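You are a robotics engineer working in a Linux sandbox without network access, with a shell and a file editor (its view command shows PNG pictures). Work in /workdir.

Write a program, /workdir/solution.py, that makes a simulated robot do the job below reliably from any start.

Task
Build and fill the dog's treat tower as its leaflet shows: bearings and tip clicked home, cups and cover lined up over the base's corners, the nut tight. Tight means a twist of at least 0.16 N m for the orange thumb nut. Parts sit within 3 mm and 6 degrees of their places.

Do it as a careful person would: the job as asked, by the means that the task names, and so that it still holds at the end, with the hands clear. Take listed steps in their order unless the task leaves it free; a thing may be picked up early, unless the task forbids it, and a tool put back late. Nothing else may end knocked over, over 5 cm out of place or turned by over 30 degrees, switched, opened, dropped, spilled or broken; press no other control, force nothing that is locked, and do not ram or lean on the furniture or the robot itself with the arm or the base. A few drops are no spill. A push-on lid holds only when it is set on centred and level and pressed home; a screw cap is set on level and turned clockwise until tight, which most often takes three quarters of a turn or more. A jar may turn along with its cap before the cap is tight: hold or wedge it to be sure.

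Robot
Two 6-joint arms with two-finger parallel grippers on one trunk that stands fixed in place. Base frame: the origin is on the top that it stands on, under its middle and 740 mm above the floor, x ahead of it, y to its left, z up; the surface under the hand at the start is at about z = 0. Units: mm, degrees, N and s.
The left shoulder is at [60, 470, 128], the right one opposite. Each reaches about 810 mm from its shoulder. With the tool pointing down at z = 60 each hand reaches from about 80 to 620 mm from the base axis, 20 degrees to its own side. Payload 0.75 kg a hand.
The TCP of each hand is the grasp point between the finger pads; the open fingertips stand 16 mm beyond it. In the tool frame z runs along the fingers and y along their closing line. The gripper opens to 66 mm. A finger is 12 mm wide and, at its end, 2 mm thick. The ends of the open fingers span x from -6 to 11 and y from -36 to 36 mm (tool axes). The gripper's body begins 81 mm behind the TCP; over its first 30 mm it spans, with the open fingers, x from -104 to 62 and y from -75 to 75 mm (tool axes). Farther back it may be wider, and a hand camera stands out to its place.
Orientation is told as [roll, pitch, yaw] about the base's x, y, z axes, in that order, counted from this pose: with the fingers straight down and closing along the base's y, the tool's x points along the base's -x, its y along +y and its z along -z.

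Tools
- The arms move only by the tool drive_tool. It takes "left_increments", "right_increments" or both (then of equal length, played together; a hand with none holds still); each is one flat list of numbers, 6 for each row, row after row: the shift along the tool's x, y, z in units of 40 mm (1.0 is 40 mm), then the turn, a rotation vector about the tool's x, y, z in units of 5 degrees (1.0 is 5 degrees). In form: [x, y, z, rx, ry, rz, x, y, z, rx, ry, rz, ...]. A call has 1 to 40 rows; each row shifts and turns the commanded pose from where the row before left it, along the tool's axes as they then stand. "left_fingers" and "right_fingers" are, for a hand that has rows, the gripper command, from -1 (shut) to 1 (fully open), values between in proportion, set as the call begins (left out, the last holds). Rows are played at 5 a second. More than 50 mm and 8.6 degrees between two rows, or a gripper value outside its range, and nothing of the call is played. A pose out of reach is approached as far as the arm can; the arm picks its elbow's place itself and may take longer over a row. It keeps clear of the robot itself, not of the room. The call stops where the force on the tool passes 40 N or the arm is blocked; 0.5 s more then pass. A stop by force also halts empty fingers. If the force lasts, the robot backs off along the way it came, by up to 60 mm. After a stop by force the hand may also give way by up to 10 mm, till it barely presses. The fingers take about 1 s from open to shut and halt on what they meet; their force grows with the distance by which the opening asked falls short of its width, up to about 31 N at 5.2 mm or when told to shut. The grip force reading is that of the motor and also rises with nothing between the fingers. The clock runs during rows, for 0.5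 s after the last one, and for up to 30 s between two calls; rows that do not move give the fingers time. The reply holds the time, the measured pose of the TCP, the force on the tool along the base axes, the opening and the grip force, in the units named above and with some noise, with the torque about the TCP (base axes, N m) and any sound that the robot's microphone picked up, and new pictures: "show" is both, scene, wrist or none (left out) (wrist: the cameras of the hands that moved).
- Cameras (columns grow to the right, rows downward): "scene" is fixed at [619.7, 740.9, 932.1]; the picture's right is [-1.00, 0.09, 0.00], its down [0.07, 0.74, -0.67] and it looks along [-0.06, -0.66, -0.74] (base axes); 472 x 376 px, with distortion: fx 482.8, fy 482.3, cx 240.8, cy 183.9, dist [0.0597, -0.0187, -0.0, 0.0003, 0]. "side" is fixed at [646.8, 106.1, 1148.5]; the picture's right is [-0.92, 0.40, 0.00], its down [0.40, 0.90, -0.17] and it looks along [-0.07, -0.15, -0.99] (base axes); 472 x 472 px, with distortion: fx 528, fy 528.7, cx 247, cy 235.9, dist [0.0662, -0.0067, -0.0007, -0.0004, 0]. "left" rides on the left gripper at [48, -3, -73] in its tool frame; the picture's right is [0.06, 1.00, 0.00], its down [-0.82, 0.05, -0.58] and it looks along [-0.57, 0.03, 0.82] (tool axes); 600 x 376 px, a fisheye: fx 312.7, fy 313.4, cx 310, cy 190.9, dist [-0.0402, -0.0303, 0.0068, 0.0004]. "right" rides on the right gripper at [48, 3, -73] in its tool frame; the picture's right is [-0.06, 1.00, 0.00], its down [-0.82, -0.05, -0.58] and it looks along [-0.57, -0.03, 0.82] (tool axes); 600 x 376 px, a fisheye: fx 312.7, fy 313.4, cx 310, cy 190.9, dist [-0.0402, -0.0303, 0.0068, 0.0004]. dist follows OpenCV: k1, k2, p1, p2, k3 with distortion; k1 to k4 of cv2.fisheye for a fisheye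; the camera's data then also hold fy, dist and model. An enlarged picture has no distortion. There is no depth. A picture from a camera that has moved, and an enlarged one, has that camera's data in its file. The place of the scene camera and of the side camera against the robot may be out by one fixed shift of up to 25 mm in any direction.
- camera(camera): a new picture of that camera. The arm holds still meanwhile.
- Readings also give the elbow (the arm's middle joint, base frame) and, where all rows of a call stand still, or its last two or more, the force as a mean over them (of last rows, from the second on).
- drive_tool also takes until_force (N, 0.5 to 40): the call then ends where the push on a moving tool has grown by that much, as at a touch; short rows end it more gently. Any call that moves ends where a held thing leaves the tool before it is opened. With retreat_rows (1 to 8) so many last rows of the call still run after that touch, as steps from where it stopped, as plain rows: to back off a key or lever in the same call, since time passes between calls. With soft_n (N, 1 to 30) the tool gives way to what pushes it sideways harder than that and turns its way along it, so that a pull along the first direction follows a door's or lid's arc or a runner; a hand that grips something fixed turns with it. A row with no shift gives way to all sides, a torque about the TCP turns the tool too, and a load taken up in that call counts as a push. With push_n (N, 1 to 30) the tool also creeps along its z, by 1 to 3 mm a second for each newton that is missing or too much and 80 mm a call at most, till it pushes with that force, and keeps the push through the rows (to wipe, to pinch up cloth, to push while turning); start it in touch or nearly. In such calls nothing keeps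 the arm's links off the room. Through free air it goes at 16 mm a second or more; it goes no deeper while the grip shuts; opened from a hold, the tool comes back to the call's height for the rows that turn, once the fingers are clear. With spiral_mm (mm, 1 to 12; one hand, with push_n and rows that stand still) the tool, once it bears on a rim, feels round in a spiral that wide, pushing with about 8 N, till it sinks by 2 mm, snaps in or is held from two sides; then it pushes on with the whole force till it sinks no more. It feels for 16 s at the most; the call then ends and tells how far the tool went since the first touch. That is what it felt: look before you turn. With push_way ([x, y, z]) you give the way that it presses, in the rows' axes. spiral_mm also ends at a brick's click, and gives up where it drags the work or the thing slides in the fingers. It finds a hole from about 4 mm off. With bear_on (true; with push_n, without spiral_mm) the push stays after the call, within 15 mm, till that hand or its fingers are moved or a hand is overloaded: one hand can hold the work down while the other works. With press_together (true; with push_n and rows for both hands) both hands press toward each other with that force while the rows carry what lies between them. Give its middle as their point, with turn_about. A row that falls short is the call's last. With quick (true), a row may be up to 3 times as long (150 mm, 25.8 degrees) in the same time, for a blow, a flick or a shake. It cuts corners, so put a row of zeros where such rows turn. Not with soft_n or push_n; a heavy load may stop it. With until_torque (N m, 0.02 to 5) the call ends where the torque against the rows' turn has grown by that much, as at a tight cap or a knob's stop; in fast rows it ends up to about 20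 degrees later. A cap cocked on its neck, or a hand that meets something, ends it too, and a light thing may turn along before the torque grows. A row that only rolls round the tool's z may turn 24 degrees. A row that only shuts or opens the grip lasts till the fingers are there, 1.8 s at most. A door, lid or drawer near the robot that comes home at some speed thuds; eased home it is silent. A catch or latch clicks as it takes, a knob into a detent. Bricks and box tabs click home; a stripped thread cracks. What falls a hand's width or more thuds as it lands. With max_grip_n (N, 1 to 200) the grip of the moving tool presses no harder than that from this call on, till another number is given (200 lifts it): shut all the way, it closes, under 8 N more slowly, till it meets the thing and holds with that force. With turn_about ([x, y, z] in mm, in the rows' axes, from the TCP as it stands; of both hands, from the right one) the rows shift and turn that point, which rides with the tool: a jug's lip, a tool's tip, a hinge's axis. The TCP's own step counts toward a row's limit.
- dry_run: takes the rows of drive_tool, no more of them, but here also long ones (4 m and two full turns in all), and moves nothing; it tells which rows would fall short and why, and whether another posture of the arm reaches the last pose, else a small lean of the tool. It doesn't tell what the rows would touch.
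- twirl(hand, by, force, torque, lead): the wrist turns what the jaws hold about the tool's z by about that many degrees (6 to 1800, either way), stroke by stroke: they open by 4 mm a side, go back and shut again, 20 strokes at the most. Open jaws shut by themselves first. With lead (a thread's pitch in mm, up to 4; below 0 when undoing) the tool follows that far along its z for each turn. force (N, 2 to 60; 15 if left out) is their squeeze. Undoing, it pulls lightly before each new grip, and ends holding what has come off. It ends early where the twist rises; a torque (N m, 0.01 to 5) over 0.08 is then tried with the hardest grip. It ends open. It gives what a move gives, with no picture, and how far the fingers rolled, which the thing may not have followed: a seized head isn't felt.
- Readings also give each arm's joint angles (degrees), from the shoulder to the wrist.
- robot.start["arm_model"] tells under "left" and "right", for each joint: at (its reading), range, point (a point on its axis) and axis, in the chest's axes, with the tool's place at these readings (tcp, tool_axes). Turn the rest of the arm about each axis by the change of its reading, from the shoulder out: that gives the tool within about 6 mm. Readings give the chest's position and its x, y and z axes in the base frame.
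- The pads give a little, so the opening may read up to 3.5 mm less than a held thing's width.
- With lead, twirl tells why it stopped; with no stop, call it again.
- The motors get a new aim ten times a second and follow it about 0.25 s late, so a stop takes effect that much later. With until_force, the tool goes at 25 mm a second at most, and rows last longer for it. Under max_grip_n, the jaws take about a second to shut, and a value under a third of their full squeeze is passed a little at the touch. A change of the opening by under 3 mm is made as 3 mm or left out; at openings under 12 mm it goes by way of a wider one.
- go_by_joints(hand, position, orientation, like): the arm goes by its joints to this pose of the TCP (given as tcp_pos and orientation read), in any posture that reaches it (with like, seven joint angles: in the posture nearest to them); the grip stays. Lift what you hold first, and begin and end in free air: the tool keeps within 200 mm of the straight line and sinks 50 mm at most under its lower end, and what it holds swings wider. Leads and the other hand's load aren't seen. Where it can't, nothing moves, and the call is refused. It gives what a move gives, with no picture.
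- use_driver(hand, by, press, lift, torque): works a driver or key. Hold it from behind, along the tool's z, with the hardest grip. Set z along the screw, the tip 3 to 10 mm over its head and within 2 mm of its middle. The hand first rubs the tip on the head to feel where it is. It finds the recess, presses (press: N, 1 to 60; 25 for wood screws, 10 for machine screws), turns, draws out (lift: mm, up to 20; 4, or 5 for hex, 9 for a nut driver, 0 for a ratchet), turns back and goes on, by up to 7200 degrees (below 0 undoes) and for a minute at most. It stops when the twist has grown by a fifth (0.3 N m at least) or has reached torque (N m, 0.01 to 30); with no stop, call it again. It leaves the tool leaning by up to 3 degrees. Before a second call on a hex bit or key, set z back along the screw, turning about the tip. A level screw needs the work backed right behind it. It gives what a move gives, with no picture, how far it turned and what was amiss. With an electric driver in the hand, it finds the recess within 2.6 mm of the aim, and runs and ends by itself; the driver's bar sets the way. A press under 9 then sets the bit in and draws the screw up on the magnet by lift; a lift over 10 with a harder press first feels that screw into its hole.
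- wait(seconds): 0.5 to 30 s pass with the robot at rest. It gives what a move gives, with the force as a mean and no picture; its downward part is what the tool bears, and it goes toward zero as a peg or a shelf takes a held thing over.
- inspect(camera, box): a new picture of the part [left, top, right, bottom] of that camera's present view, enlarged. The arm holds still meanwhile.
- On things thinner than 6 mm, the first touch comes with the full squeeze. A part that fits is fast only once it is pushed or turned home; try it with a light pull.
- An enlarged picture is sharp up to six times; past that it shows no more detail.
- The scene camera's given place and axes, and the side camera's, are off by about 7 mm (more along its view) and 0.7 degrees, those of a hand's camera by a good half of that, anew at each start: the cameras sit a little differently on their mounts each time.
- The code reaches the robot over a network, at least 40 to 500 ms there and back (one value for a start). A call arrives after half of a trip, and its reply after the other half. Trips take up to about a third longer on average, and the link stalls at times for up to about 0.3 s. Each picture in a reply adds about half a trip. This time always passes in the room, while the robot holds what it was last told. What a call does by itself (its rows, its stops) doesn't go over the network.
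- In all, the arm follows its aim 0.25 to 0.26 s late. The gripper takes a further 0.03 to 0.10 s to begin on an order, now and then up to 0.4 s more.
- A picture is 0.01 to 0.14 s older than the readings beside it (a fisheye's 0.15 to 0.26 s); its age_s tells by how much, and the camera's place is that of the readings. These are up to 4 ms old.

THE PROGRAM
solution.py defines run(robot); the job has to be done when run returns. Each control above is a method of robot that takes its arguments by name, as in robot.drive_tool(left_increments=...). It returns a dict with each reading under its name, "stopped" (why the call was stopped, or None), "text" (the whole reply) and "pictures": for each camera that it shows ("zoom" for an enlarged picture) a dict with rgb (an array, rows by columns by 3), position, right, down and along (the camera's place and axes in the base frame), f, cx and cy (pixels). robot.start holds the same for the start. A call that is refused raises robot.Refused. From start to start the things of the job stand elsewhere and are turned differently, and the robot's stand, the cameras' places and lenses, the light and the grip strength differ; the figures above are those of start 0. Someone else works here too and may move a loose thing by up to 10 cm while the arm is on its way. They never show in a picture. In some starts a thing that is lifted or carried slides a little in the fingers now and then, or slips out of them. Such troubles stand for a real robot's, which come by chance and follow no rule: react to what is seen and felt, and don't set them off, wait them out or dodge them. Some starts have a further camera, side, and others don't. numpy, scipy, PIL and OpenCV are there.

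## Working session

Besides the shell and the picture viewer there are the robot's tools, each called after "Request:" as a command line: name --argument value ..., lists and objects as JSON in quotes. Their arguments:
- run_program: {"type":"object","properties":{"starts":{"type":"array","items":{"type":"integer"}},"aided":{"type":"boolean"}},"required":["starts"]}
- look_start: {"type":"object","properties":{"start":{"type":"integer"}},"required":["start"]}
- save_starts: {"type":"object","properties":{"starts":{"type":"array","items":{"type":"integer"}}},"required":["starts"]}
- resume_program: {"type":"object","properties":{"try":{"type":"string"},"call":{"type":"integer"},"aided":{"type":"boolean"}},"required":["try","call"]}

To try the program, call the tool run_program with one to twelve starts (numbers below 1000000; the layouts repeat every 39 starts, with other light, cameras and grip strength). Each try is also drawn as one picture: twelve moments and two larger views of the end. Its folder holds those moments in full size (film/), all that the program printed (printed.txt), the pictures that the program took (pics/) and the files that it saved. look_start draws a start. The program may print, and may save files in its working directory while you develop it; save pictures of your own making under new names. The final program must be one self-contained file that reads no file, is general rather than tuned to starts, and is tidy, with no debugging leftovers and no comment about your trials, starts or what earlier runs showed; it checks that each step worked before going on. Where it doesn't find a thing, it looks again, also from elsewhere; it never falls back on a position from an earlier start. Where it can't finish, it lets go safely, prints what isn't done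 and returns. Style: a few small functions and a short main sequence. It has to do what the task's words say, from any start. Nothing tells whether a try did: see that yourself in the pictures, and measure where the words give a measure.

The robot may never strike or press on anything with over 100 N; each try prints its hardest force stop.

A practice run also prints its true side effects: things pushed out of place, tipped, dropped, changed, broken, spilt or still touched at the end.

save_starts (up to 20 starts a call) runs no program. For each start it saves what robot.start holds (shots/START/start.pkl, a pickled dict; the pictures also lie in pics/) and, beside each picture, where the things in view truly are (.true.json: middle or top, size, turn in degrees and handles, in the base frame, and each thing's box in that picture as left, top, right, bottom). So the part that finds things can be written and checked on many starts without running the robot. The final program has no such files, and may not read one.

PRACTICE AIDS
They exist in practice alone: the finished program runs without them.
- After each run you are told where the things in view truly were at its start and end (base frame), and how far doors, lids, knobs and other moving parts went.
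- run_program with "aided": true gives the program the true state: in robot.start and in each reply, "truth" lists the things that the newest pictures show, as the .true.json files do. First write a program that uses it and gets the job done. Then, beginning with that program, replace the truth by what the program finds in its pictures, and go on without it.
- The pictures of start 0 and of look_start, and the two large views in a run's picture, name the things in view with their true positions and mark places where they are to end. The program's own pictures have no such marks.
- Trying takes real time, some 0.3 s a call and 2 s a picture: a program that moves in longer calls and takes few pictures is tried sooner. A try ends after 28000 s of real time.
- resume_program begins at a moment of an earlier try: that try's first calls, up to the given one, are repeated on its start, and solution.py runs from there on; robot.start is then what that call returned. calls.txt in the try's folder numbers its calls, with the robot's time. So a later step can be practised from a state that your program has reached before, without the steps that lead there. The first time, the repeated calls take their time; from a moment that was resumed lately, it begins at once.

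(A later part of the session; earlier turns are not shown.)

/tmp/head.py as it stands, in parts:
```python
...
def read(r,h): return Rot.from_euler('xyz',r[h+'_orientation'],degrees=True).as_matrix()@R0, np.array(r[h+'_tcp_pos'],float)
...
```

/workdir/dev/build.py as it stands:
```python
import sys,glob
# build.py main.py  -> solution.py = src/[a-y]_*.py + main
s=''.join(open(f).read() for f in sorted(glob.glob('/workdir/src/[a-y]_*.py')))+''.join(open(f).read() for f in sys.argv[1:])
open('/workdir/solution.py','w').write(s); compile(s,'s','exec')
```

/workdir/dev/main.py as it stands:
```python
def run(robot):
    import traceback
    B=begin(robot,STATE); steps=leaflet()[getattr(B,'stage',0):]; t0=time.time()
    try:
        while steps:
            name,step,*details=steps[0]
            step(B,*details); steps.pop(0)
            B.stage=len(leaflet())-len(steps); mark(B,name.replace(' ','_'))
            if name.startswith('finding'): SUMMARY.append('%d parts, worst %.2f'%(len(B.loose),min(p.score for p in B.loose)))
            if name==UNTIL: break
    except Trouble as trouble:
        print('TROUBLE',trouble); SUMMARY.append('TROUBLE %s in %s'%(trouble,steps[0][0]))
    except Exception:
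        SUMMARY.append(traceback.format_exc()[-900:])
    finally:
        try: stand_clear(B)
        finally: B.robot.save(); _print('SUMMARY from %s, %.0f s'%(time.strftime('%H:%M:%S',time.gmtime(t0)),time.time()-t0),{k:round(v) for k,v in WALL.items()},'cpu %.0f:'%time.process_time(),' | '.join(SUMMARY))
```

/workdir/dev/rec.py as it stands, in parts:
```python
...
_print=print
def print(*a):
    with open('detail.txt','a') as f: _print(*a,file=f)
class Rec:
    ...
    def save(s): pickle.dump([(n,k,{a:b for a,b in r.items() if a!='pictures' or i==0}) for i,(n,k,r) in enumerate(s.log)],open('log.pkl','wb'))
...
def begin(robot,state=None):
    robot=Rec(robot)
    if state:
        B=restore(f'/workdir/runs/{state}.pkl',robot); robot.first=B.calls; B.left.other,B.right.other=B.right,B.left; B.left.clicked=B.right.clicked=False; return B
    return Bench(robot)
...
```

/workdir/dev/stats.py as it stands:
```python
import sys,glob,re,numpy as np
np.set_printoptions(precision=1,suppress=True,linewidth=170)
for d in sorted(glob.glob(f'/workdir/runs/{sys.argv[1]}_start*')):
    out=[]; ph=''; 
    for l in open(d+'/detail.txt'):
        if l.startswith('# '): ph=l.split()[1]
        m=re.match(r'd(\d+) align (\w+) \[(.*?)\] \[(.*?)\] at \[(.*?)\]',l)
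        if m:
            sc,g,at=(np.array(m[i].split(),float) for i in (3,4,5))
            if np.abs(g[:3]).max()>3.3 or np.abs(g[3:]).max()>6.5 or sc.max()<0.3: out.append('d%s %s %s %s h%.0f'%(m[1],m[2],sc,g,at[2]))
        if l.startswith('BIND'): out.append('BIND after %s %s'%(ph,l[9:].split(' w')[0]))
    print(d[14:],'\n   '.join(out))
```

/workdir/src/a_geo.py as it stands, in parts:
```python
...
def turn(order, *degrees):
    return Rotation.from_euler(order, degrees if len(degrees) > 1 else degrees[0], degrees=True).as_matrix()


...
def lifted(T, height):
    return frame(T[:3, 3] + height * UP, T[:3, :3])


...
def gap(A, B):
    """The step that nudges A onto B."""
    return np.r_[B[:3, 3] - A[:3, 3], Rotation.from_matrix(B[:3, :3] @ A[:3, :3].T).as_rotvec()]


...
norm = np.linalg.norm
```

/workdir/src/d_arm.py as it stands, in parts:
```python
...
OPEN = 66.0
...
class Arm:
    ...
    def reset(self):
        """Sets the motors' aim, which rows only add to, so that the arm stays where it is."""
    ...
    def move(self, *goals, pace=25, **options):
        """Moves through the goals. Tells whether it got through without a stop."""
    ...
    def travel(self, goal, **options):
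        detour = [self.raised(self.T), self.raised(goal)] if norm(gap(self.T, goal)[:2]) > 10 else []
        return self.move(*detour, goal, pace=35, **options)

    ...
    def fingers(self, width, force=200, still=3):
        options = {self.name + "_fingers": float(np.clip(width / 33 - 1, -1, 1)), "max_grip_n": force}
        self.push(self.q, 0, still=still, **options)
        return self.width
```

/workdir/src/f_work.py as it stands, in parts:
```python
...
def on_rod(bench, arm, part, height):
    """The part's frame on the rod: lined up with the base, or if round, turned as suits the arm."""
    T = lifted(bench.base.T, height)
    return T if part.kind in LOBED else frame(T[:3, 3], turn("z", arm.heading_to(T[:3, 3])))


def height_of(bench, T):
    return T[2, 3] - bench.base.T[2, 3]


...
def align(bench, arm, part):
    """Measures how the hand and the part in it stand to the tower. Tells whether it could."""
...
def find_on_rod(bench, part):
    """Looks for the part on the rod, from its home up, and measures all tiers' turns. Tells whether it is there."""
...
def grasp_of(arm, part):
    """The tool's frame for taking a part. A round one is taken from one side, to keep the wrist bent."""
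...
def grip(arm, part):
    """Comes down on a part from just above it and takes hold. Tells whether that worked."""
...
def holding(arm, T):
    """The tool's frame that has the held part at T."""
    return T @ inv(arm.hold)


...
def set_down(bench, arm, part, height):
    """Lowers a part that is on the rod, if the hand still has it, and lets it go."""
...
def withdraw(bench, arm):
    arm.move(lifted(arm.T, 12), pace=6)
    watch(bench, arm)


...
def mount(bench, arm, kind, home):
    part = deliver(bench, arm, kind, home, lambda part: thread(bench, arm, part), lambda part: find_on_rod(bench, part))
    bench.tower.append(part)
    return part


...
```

```bash
cd /workdir; ls -d runs/037*; ls runs/037_start4 2>/dev/null | head; free -m | head -2; df -h /workdir | tail -1; du -sh runs
python3 dev/stats.py 037 | grep -v "teal \[0.[6-9] 0.[6-9]\].*h1[12]"
```

```text
runs/037_start10
runs/037_start11
runs/037_start12
runs/037_start13
runs/037_start20
runs/037_start24
runs/037_start28
runs/037_start30
runs/037_start31
runs/037_start33
runs/037_start37
runs/037_start4
d001_sight.jpg
d002_align.jpg
d003_align.jpg
d004_align.jpg
d005_align.jpg
d006_sight.jpg
d007_align.jpg
d008_align.jpg
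d009_align.jpg
d010_sight.jpg
               total        used        free      shared  buff/cache   available
Mem:            3984         379        2894          13         950        3604
/dev/vda        252G  9.9G   72G  13% /
7.4G	runs
037_start10 d024 yellow [0.3 0.2] [ 0.4  0.  -0.4  0.1  0.2 -0.1] h33
   d038 yellow [0.3 0.3] [ 0.1 -0.1 -0.4 -0.1  0.2  0.6] h33
   d061 cover [0.8 0.5] [ 0.2 -4.7 -0.2  0.2  0.  -4.2] h126
037_start13 BIND after finding_the_parts [0.85 2.14 8.79]
   d004 teal [0.8 0.5] [ 0.  -0.9  4.5  3.4 -4.9 -0.9] h86
   d009 bearing [0.7 0.3] [-1.4  1.6 -3.6  9.5  8.6  0. ] h105
   BIND after liver_treats [ 0.06  1.39 10.49]
   d024 yellow [0.1 0.3] [-0.9 -0.8 -0.6  2.7  0.8 -1.2] h81
   d050 bearing [0.9 0.3] [-1.3  1.3  0.8  6.6  5.8 -0. ] h110
   d054 oat [0.3 0.5] [-1.9  3.5  2.9 -0.1  3.1 -0. ] h78
   BIND after liver_treats [0.27 1.39 9.11]
   d023 yellow [0.1 0.2] [-0.6 -1.6  1.6 -1.9 -0.8 -0.8] h100
   BIND after liver_treats [-0.32  0.44  6.28]
   d049 bearing [0.6 0.4] [-0.9  0.8  1.1  9.9  8.4 -0. ] h110
   d008 bearing [1.  0.3] [-0.8  0.6  0.3 10.   8.4  0. ] h109
   BIND after teal_tier [ 1.01 -1.28 11.95]
   d009 bearing [0.  0.5] [-0.8  0.1  0.7  6.1  6.6 -0. ] h112
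037_start30 BIND after finding_the_parts [0.69 0.93 6.77]
   d004 teal [0.1 0.2] [-1.  -0.1 -1.4  4.   1.4 -0.3] h106
   BIND after finding_the_parts [ 0.72  1.57 11.64]
   d006 teal [0.8 0.5] [ 0.3 -0.3  4.4  3.1 -5.  -0.8] h85
   d011 bearing [1.  0.3] [-0.6  0.1  0.1  9.4  7.5 -0. ] h109
   BIND after liver_treats [ 0.6   2.31 11.06]
   d026 yellow [0.4 0.5] [-0.  -1.2  4.6  2.8 -5.2 -1.3] h84
   d031 bearing [1.  0.3] [-1.2  0.7  0.4  9.9  8.3  0. ] h110
   d046 pink [0. 0.] [-0.1 -0.  -0.9  0.1 -0.2 -4.5] h110
   d068 cover [0.8 0.6] [ 0.2 -3.9 -0.7 -0.2  0.3 -4.3] h120
   BIND after liver_treats [0.11 1.56 8.32]
   d023 yellow [0.7 0.6] [ 0.4 -0.7  4.9  3.9 -5.2 -0.9] h86
   BIND after liver_treats [0.25 0.74 6.82]
   BIND after liver_treats [0.78 1.23 5.89]
   BIND after liver_treats [ 0.31  1.48 11.61]
   d027 yellow [0.7 0.6] [ 0.3 -0.3  3.9  3.4 -4.8 -0.4] h87
037_start33 BIND after finding_the_parts [0.13 1.37 8.57]
   d004 teal [0.8 0.5] [ 0.2 -0.7  4.9  2.8 -4.4 -0.8] h85
   BIND after finding_the_parts [0.12 1.67 6.17]
   d005 teal [0.8 0.5] [ 0.4 -0.6  3.6  3.  -4.5 -1. ] h86
   BIND after finding_the_parts [0.32 1.64 6.21]
   BIND after finding_the_parts [0.51 1.45 5.72]
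   BIND after finding_the_parts [ 0.35  1.63 11.74]
   BIND after liver_treats [0.55 1.44 8.25]
   d029 yellow [0.5 0.5] [ 0.1 -0.6  4.8  3.3 -4.8 -0.8] h86
   BIND after spinach_treats [-0.19  1.58  8.89]
   d049 pink [0.2 0.3] [ 0.2 -0.5  4.8  1.9 -3.6 -0.7] h86
   BIND after spinach_treats [-0.32  1.31  5.7 ]
   d050 pink [0.6 0.5] [ 0.8 -0.1  4.2  4.  -4.7 -0.9] h86
037_start37 d008 bearing [1.  0.4] [-1.2  1.   0.4 11.6 10.3 -0. ] h105
   d046 bearing [1.  0.4] [-1.1  0.9  1.  10.1  9.1  0. ] h110
   BIND after spinach_treats [0.39 1.68 6.96]
   d042 pink [0.8 0.5] [ 0.4 -0.9  4.7  3.2 -5.1 -1. ] h85
   BIND after spinach_treats [0.23 1.36 6.02]
   d043 pink [0.7 0.6] [ 0.7 -0.5  3.9  3.4 -4.5 -0.8] h85
```

```bash
cd /workdir && for s in 4 24 10 20 37; do echo "== $s $(ls runs/037_start$s | grep -v '^d0\|^state' | tr '\n' ' ') $(stat -c %y runs/037_start$s/detail.txt | cut -c12-19)"; grep "^# " runs/037_start$s/detail.txt | tail -1; tail -2 runs/037_start$s/detail.txt | cut -c1-150; tail -3 runs/037_start$s/printed.txt 2>/dev/null | cut -c1-300; done; ls -d runs/037* | while read d; do echo $d $(stat -c %y $d | cut -c12-19); done
```

```text
== 4 detail.txt pics printed.txt solution.py  01:06:35
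# pink_bearing call 475
release off [ 0.66  0.41 -1.08] w 21.5 F [1.1 0.  0.4] 
d055 cup oat [1.   0.85]
== 24 detail.txt pics printed.txt solution.py  01:06:33
# pink_bearing call 462
release off [-0.63 -1.25 -0.14] w 21.4 F [ 0.8 -2.   0.7] 
d053 cup oat [1.   0.85]
== 10 detail.txt pics printed.txt solution.py  01:06:31
# pink_bearing call 460
d047 align bearing [0.85 0.83] [-0.03  0.27  0.5  -0.08  0.08  0.  ] at [-0.03  0.27 68.5 ] cams [-0.1  0.3  0.2] [ 0.3  0.2 -0.2]
# pink_bearing call 460
== 20 detail.txt pics printed.txt solution.py  01:06:13
# pink_bearing call 506
# pink_bearing call 506
d054 sight oat 0.41 [-1.78 -4.7   2.45  0.    0.    0.  ]
== 37 detail.txt pics printed.txt solution.py  01:06:30
# oat_treats call 537
d060 align cover [0.78 0.64] [ 0.4   0.44 -0.25 -0.15  0.16  0.3 ] at [ -1.82   2.58 121.23] cams [ 0.7  0.1 -1. ] [ 0.5  0.4 -0.6]
peck off [-0.23  0.67  2.98] w 12.5 F [5.7 7.5 1.1] 
runs/037_start10 01:06:31
runs/037_start11 01:44:49
runs/037_start12 01:43:20
runs/037_start13 01:45:14
runs/037_start20 01:06:13
runs/037_start24 01:06:33
runs/037_start28 01:40:37
runs/037_start30 01:44:47
runs/037_start31 01:58:15
runs/037_start33 01:56:15
runs/037_start37 01:06:26
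runs/037_start4 01:06:35
```

```bash
cd /workdir && ls runs/037_start33/pics | sed -n 28,48p | tr '\n' ' '; python3 - <<'E'
import cv2,numpy as np
a=cv2.imread('runs/037_start33/d003_align.jpg');b=cv2.imread('runs/037_start33/d004_align.jpg')
print(a.shape,b.shape)
h=a.shape[0]//2
cv2.imwrite('/tmp/a.png',np.vstack([a[:h],b[:b.shape[0]//2]]) if a.shape[1]==b.shape[1] else b)
E
```

```text
023_left.png 027_right.json 027_right.png 030_right.json 030_right.png 033_right.json 033_right.png 036_right.json 036_right.png 038_right.json 038_right.png 041_right.json 041_right.png 044_right.json 044_right.png 047_right.json 047_right.png 049_zoom.json 049_zoom.png 051_zoom.json 051_zoom.png (1200, 1200, 3) (1200, 1200, 3)
```

View /tmp/a.png

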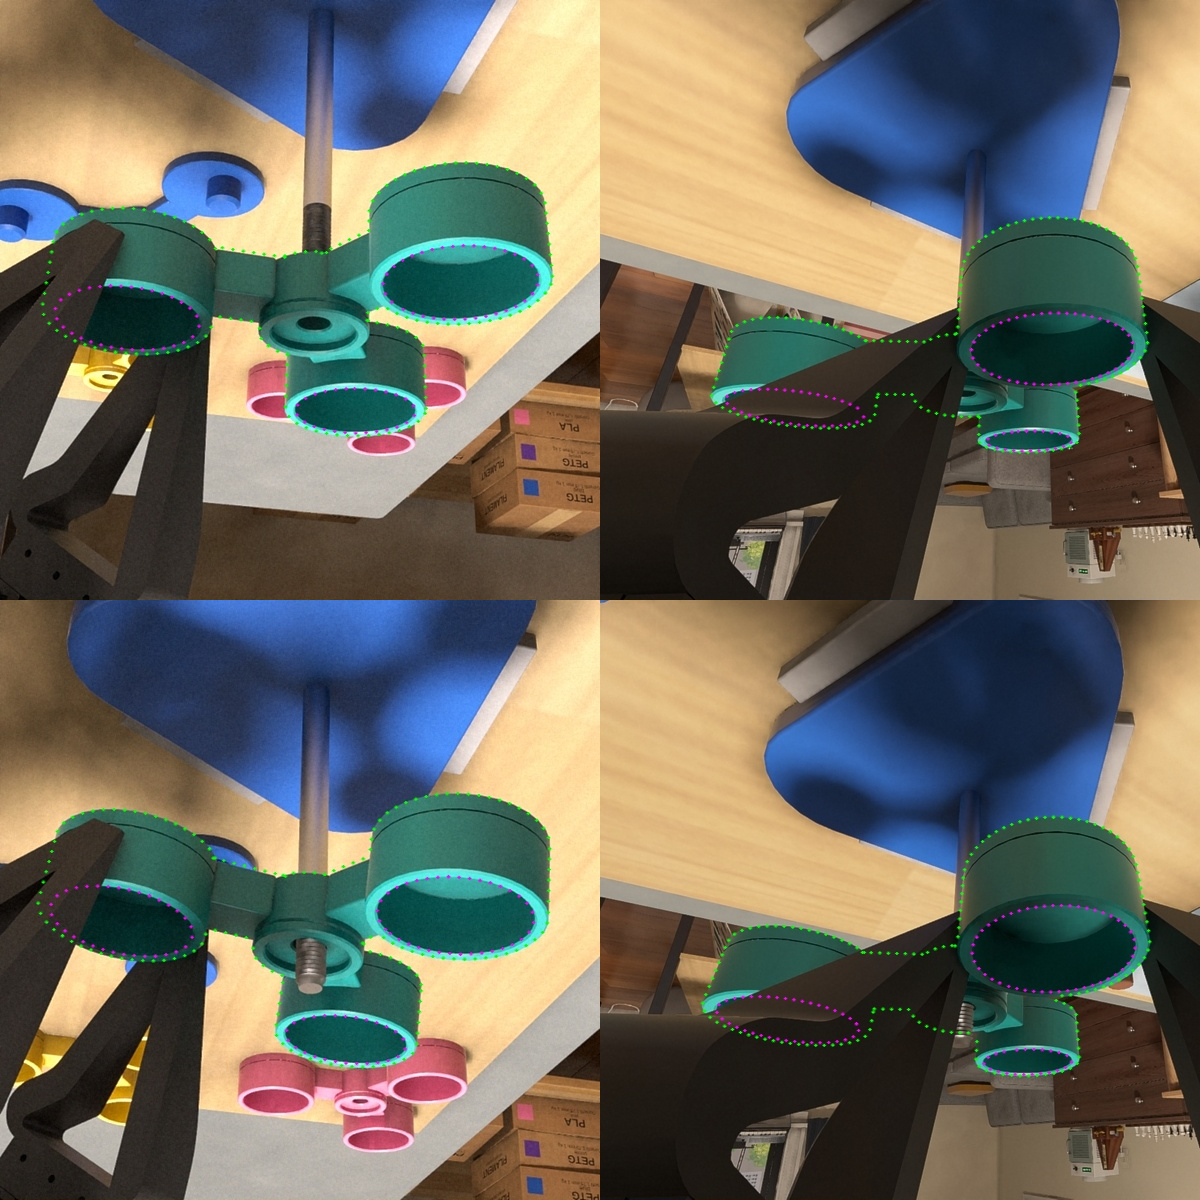

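```bash
cd /workdir && grep "^# " runs/037_start33/detail.txt | head -2; cat > /tmp/x.py <<'E'
def run(robot):
    B=begin(robot,'037_start33/state_finding_the_parts'); arm=B.right; out=[]
    try:
        part=mount(B,arm,'teal',12.0); h0=arm.hold.copy()
        def go(h,pace,d=(0,0)):
            T=on_rod(B,arm,part,h); T[:2,3]+=d; arm.move(holding(arm,T),pace=pace)
        for trial in range(27):
            pace=(3,10,24)[trial%3]
            arm.reset(); align(B,arm,part)
            go(95,3); e0=(arm.T@arm.hold)[:2,3]-B.base.T[:2,3]; f0=arm.force.copy(); hold=arm.hold.copy()
            go(76,pace); z=height_of(B,arm.T@arm.hold); f=arm.force.copy()
            if z>80: arm.move(lifted(arm.T,3),pace=2)
            align(B,arm,part); h=height_of(B,part.T); rot=np.degrees(norm(gap(hold,arm.hold)[3:]))
            _print('pace',pace,'e0',e0.round(1),'f0',f0[:2],'z %.0f h %.0f rot %.1f'%(z,h,rot),'BIND' if h>82 else '')
            if h<82 and np.degrees(norm(gap(h0,arm.hold)[3:]))>7:
                set_down(B,arm,part,11); withdraw(B,arm); find_on_rod(B,part); arm.fingers(OPEN); arm.travel(lifted(grasp_of(arm,part),40)); arm.reset(); _print('regrip',grip(arm,part)); align(B,arm,part); h0=arm.hold.copy()
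            go(104,8)
    except Exception:
        import traceback; _print(traceback.format_exc()[-700:])
    finally: B.robot.save()
E
python3 dev/build.py dev/rec.py /tmp/x.py
```

```text
# finding_the_parts call 47
# teal_tier call 138
```

Request:
resume_program --try "037_start33" --call 47

```text
start 33: the program ran to its end; ended at 742 s after 526 calls; force stops 0; side effects: tower tier0 is still touched; picture: runs/038_start33/film.png
truly, at the start (base frame, mm): cup tier middle [551.0, -220.0, 19.0], turned 90.0 degrees; liver treat middle [575.0, 145.0, 17.0], turned 90.0 degrees; liver treat middle [520.0, 205.0, 17.0], turned 140.0 degrees; liver treat middle [465.0, 265.0, 17.0], turned -170.0 degrees; cup tier middle [405.0, -365.0, 19.0], turned 90.0 degrees; spinach treat middle [520.0, 145.0, 17.0], turned 115.0 degrees; spinach treat middle [465.0, 205.0, 17.0], turned 165.0 degrees; spinach treat middle [575.0, 265.0, 17.0], turned -145.0 degrees; cup tier middle [551.0, -365.0, 19.0], turned 90.0 degrees; oat treat middle [465.0, 145.0, 17.0], turned 140.0 degrees; oat treat middle [575.0, 205.0, 17.0], turned -170.0 degrees; oat treat middle [520.0, 265.0, 17.0], turned -120.0 degrees; treat tower cover middle [405.0, -220.0, 17.0], turned 90.0 degrees; skate bearing middle [380.0, 130.0, 19.0], turned 90.0 degrees; skate bearing middle [380.0, 190.0, 19.0], turned 90.0 degrees; skate bearing middle [380.0, 250.0, 19.0], turned 90.0 degrees
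truly, at the end (base frame, mm): cup tier middle [442.0, -61.0, 122.0], turned 90.0 degrees; liver treat middle [575.0, 145.0, 17.0], turned 90.0 degrees; liver treat middle [520.0, 205.0, 17.0], turned 140.0 degrees; liver treat middle [465.0, 265.0, 17.0], turned -170.0 degrees; cup tier middle [405.0, -365.0, 19.0], turned 90.0 degrees; spinach treat middle [520.0, 145.0, 17.0], turned 115.0 degrees; spinach treat middle [465.0, 205.0, 17.0], turned 165.0 degrees; spinach treat middle [575.0, 265.0, 17.0], turned -145.0 degrees; cup tier middle [551.0, -365.0, 19.0], turned 90.0 degrees; oat treat middle [465.0, 145.0, 17.0], turned 140.0 degrees; oat treat middle [575.0, 205.0, 17.0], turned -170.0 degrees; oat treat middle [520.0, 265.0, 17.0], turned -120.0 degrees; treat tower cover middle [405.0, -220.0, 17.0], turned 90.0 degrees; skate bearing middle [380.0, 130.0, 19.0], turned 90.0 degrees; skate bearing middle [380.0, 190.0, 19.0], turned 90.0 degrees; skate bearing middle [380.0, 250.0, 19.0], turned 90.0 degrees
pace 3 e0 [-0.1  0.8] f0 [0.2 0.6] z 75 h 75 rot 0.2 
pace 10 e0 [ 0.1 -0.2] f0 [0.5 0.6] z 75 h 74 rot 0.3 
pace 24 e0 [0.3 0.4] f0 [ 0.4 -0.2] z 77 h 76 rot 0.3 
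pace 3 e0 [ 0.1 -0. ] f0 [ 0.6 -0.6] z 76 h 75 rot 0.2 
pace 10 e0 [ 0.2 -0.7] f0 [-0.1  1.2] z 77 h 77 rot 0.2 
pace 24 e0 [0.3 0.7] f0 [ 0.3 -0.3] z 76 h 75 rot 0.2 
pace 3 e0 [-0.4 -0.4] f0 [0.6 0.9] z 76 h 75 rot 0.2 
pace 10 e0 [-0.5 -0.5] f0 [0.8 0. ] z 75 h 74 rot 0.2 
pace 24 e0 [-0.1 -0.2] f0 [0.6 0.2] z 76 h 75 rot 0.3 
pace 3 e0 [-0.3  0.5] f0 [0.1 0.1] z 74 h 74 rot 0.3 
pace 10 e0 [-0.1 -0.1] f0 [0.7 1.2] z 75 h 75 rot 0.2 
pace 24 e0 [-0.2  0.4] f0 [0.  0.5] z 80 h 83 rot 4.5 BIND
pace 3 e0 [-0.3 -0.1] f0 [ 1.1 -0.3] z 81 h 86 rot 2.2 BIND
pace 10 e0 [-0.2  0.9] f0 [ 0.3 -0.2] z 80 h 78 rot 3.8 
regrip True
pace 24 e0 [0.3 0.4] f0 [0.2 0.7] z 76 h 75 rot 0.2 
pace 3 e0 [0.1 0.8] f0 [0.2 0.7] z 80 h 86 rot 3.2 BIND
pace 10 e0 [-0.3  0.2] f0 [1.  0.8] z 76 h 76 rot 0.2 
pace 24 e0 [-0.   0.6] f0 [0.2 0.9] z 75 h 74 rot 0.4 
pace 3 e0 [ 0.  -0.2] f0 [0.5 0.4] z 76 h 76 rot 0.1 
pace 10 e0 [-0.1  0.5] f0 [0.3 1.2] z 76 h 75 rot 0.4 
pace 24 e0 [0.7 0.5] f0 [-0.4  0.4] z 79 h 83 rot 5.3 BIND
pace 3 e0 [0.8 0.7] f0 [0.3 0.4] z 77 h 76 rot 0.1 
regrip True
pace 10 e0 [0.4 0.3] f0 [ 0.6 -0.2] z 81 h 85 rot 3.1 BIND
pace 24 e0 [0.4 0.3] f0 [1.5 0.9] z 75 h 74 rot 0.2 
pace 3 e0 [-0.1  0.3] f0 [-0.3  0.9] z 76 h 74 rot 0.1 
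pace 10 e0 [ 0.2 -0.1] f0 [1.1 0.1] z 76 h 75 rot 0.2 
pace 24 e0 [-0.5  0.1] f0 [ 0.8 -0.8] z 75 h 75 rot 0.3
```

```bash
cd /workdir && python3 - <<'E'
s=open('/tmp/x.py').read()
s=s.replace("range(27)","range(36)").replace("pace=(3,10,24)[trial%3]","pace=('plain','wig0.6','wig1.0')[trial%3]; a=np.radians(60+120*(trial//3)); d=0.8*np.array([np.cos(a),np.sin(a)])")
s=s.replace("go(95,3);","go(95,3,d);").replace("go(76,pace);","""
            if pace=='plain': go(78,4,d)
            else:
                G=[]
                for k,h in enumerate(np.arange(88,81,-0.5)):
                    T=on_rod(B,arm,part,h); T[:2,3]+=d+float(pace[3:])*turn('z',144*k)[:2,0]; G.append(holding(arm,T))
                T=on_rod(B,arm,part,78); T[:2,3]+=d
                arm.move(*G,holding(arm,T),pace=4)
            pass;""")
s=s.replace("_print('pace',pace,'e0',e0.round(1),'f0',f0[:2],'z %.0f h %.0f rot %.1f'%(z,h,rot),'BIND' if h>82 else '')","_print(pace,d.round(1),e0.round(1),'z%.0f h%.0f r%.1f'%(z,h,rot),'BIND' if h>82 else '')").replace("if z>80:","if z>81:")
open('/tmp/x.py','w').write(s)
E
python3 dev/build.py dev/rec.py /tmp/x.py
```

```text
(no output)
```

Request:
resume_program --try "037_start33" --call 47

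```text
start 33: the program ran to its end; ended at 228 s after 84 calls; force stops 0; side effects: none; picture: runs/039_start33/film.png
truly, at the start (base frame, mm): cup tier middle [551.0, -220.0, 19.0], turned 90.0 degrees; liver treat middle [575.0, 145.0, 17.0], turned 90.0 degrees; liver treat middle [520.0, 205.0, 17.0], turned 140.0 degrees; liver treat middle [465.0, 265.0, 17.0], turned -170.0 degrees; cup tier middle [405.0, -365.0, 19.0], turned 90.0 degrees; spinach treat middle [520.0, 145.0, 17.0], turned 115.0 degrees; spinach treat middle [465.0, 205.0, 17.0], turned 165.0 degrees; spinach treat middle [575.0, 265.0, 17.0], turned -145.0 degrees; cup tier middle [551.0, -365.0, 19.0], turned 90.0 degrees; oat treat middle [465.0, 145.0, 17.0], turned 140.0 degrees; oat treat middle [575.0, 205.0, 17.0], turned -170.0 degrees; oat treat middle [520.0, 265.0, 17.0], turned -120.0 degrees; treat tower cover middle [405.0, -220.0, 17.0], turned 90.0 degrees; skate bearing middle [380.0, 130.0, 19.0], turned 90.0 degrees; skate bearing middle [380.0, 190.0, 19.0], turned 90.0 degrees; skate bearing middle [380.0, 250.0, 19.0], turned 90.0 degrees
truly, at the end (base frame, mm): cup tier middle [443.0, -60.0, 31.0], turned 91.0 degrees; liver treat middle [575.0, 145.0, 17.0], turned 90.0 degrees; liver treat middle [520.0, 205.0, 17.0], turned 140.0 degrees; liver treat middle [465.0, 265.0, 17.0], turned -170.0 degrees; cup tier middle [405.0, -365.0, 19.0], turned 90.0 degrees; spinach treat middle [520.0, 145.0, 17.0], turned 115.0 degrees; spinach treat middle [465.0, 205.0, 17.0], turned 165.0 degrees; spinach treat middle [575.0, 265.0, 17.0], turned -145.0 degrees; cup tier middle [551.0, -365.0, 19.0], turned 90.0 degrees; oat treat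 middle [465.0, 145.0, 17.0], turned 140.0 degrees; oat treat middle [575.0, 205.0, 17.0], turned -170.0 degrees; oat treat middle [520.0, 265.0, 17.0], turned -120.0 degrees; treat tower cover middle [405.0, -220.0, 17.0], turned 90.0 degrees; skate bearing middle [380.0, 130.0, 19.0], turned 90.0 degrees; skate bearing middle [380.0, 190.0, 19.0], turned 90.0 degrees; skate bearing middle [380.0, 250.0, 19.0], turned 90.0 degrees
plain [0.4 0.7] [0.6 0.6] z78 h77 r0.2 
wig0.6 [0.4 0.7] [0.6 0.5] z77 h76 r0.1 
wig1.0 [0.4 0.7] [0.7 0.4] z81 h86 r2.0 BIND
rce.copy(); hold=arm.hold.copy()
    ~~^^^^^^^^
  File "solution.py", line 1273, in go
    T=on_rod(B,arm,part,h); T[:2,3]+=d; arm.move(holding(arm,T),pace=pace)
                                        ~~~~~~~~^^^^^^^^^^^^^^^^^^^^^^^^^^
  File "solution.py", line 1262, in _logged
    q0=self.q.copy(); r=_move(self,*goals,**k)
                        ~~~~~^^^^^^^^^^^^^^^^^
  File "solution.py", line 602, in move
    return self.play(aims, **options)
           ~~~~~~~~~^^^^^^^^^^^^^^^^^
  File "solution.py", line 574, in play
    raise Slipped(lost)
<run_path>.Slipped: [[  1.    -0.    -0.   455.89]
 [  0.     1.    -0.   -59.23]
 [  0.     0.     1.   103.53]
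 [  0.     0.     0.     1.  ]]
```

```bash
cd /workdir && ls . src dev bak && wc -l src/*.py
```

```text
.:
bak
dev
pics
runs
shots
solution.py
src
start0

bak:
src_0
src_1
src_2
src_3
src_4
src_5
src_6

dev:
build.py
calls.py
cam.py
clear.py
clear2.py
col.py
dims.py
dims2.py
fing.py
kin.py
leaf.py
leaflets.pkl
lib.py
m.py
main.py
mot.py
plot.py
rec.py
stats.py
surv
t_find.py
t_survey.py
x1.py
x2.py
x3.py
x4.py
x5.py
x6.py
x7.py
x8.py

src:
a_geo.py
b_see.py
c_parts.py
d_arm.py
e_bench.py
f_work.py
   74 src/a_geo.py
  245 src/b_see.py
  107 src/c_parts.py
  222 src/d_arm.py
  113 src/e_bench.py
  425 src/f_work.py
 1186 total
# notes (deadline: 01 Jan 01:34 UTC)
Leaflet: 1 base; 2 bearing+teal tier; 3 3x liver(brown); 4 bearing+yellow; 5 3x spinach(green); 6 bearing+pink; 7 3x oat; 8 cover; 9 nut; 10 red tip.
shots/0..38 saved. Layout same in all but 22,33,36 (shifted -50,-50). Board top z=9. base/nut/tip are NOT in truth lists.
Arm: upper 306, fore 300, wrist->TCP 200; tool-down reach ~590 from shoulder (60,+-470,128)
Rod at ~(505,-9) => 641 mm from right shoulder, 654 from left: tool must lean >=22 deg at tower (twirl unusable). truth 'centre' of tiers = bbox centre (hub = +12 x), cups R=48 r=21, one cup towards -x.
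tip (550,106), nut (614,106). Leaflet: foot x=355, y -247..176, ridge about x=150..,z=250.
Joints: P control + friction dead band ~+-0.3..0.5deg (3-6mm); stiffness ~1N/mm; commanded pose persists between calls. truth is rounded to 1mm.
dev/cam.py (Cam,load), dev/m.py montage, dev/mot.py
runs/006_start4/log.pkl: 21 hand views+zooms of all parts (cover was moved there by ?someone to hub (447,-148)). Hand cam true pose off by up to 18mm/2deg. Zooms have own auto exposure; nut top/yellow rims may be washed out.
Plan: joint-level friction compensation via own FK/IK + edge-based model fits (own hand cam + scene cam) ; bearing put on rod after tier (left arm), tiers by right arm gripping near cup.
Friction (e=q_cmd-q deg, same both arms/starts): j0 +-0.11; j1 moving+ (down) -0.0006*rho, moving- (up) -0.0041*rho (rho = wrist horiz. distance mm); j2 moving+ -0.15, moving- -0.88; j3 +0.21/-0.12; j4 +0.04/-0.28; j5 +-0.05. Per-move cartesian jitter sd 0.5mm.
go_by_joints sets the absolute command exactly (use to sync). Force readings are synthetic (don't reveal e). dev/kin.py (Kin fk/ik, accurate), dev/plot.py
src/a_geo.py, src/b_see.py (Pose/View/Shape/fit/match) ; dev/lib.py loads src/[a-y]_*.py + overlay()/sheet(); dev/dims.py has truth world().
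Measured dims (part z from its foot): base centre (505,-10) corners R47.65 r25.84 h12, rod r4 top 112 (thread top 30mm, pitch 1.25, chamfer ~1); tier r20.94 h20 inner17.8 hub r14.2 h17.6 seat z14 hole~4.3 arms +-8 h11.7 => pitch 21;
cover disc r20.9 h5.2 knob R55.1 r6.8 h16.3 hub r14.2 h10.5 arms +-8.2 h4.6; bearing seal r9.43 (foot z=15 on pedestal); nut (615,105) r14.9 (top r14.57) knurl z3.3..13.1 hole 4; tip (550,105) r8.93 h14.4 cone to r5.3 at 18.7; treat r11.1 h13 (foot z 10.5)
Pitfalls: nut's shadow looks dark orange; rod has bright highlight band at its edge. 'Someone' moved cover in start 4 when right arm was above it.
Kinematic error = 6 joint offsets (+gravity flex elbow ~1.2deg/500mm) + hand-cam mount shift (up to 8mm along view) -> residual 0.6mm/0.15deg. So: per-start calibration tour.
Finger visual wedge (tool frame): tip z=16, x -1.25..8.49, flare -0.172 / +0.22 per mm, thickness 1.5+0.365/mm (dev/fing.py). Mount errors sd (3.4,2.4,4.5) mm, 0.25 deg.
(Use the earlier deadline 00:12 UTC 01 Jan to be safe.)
camera/inspect replies carry NO readings. Test on ONE start first (run output ~1k tokens/start). No git: backups in bak/.
```

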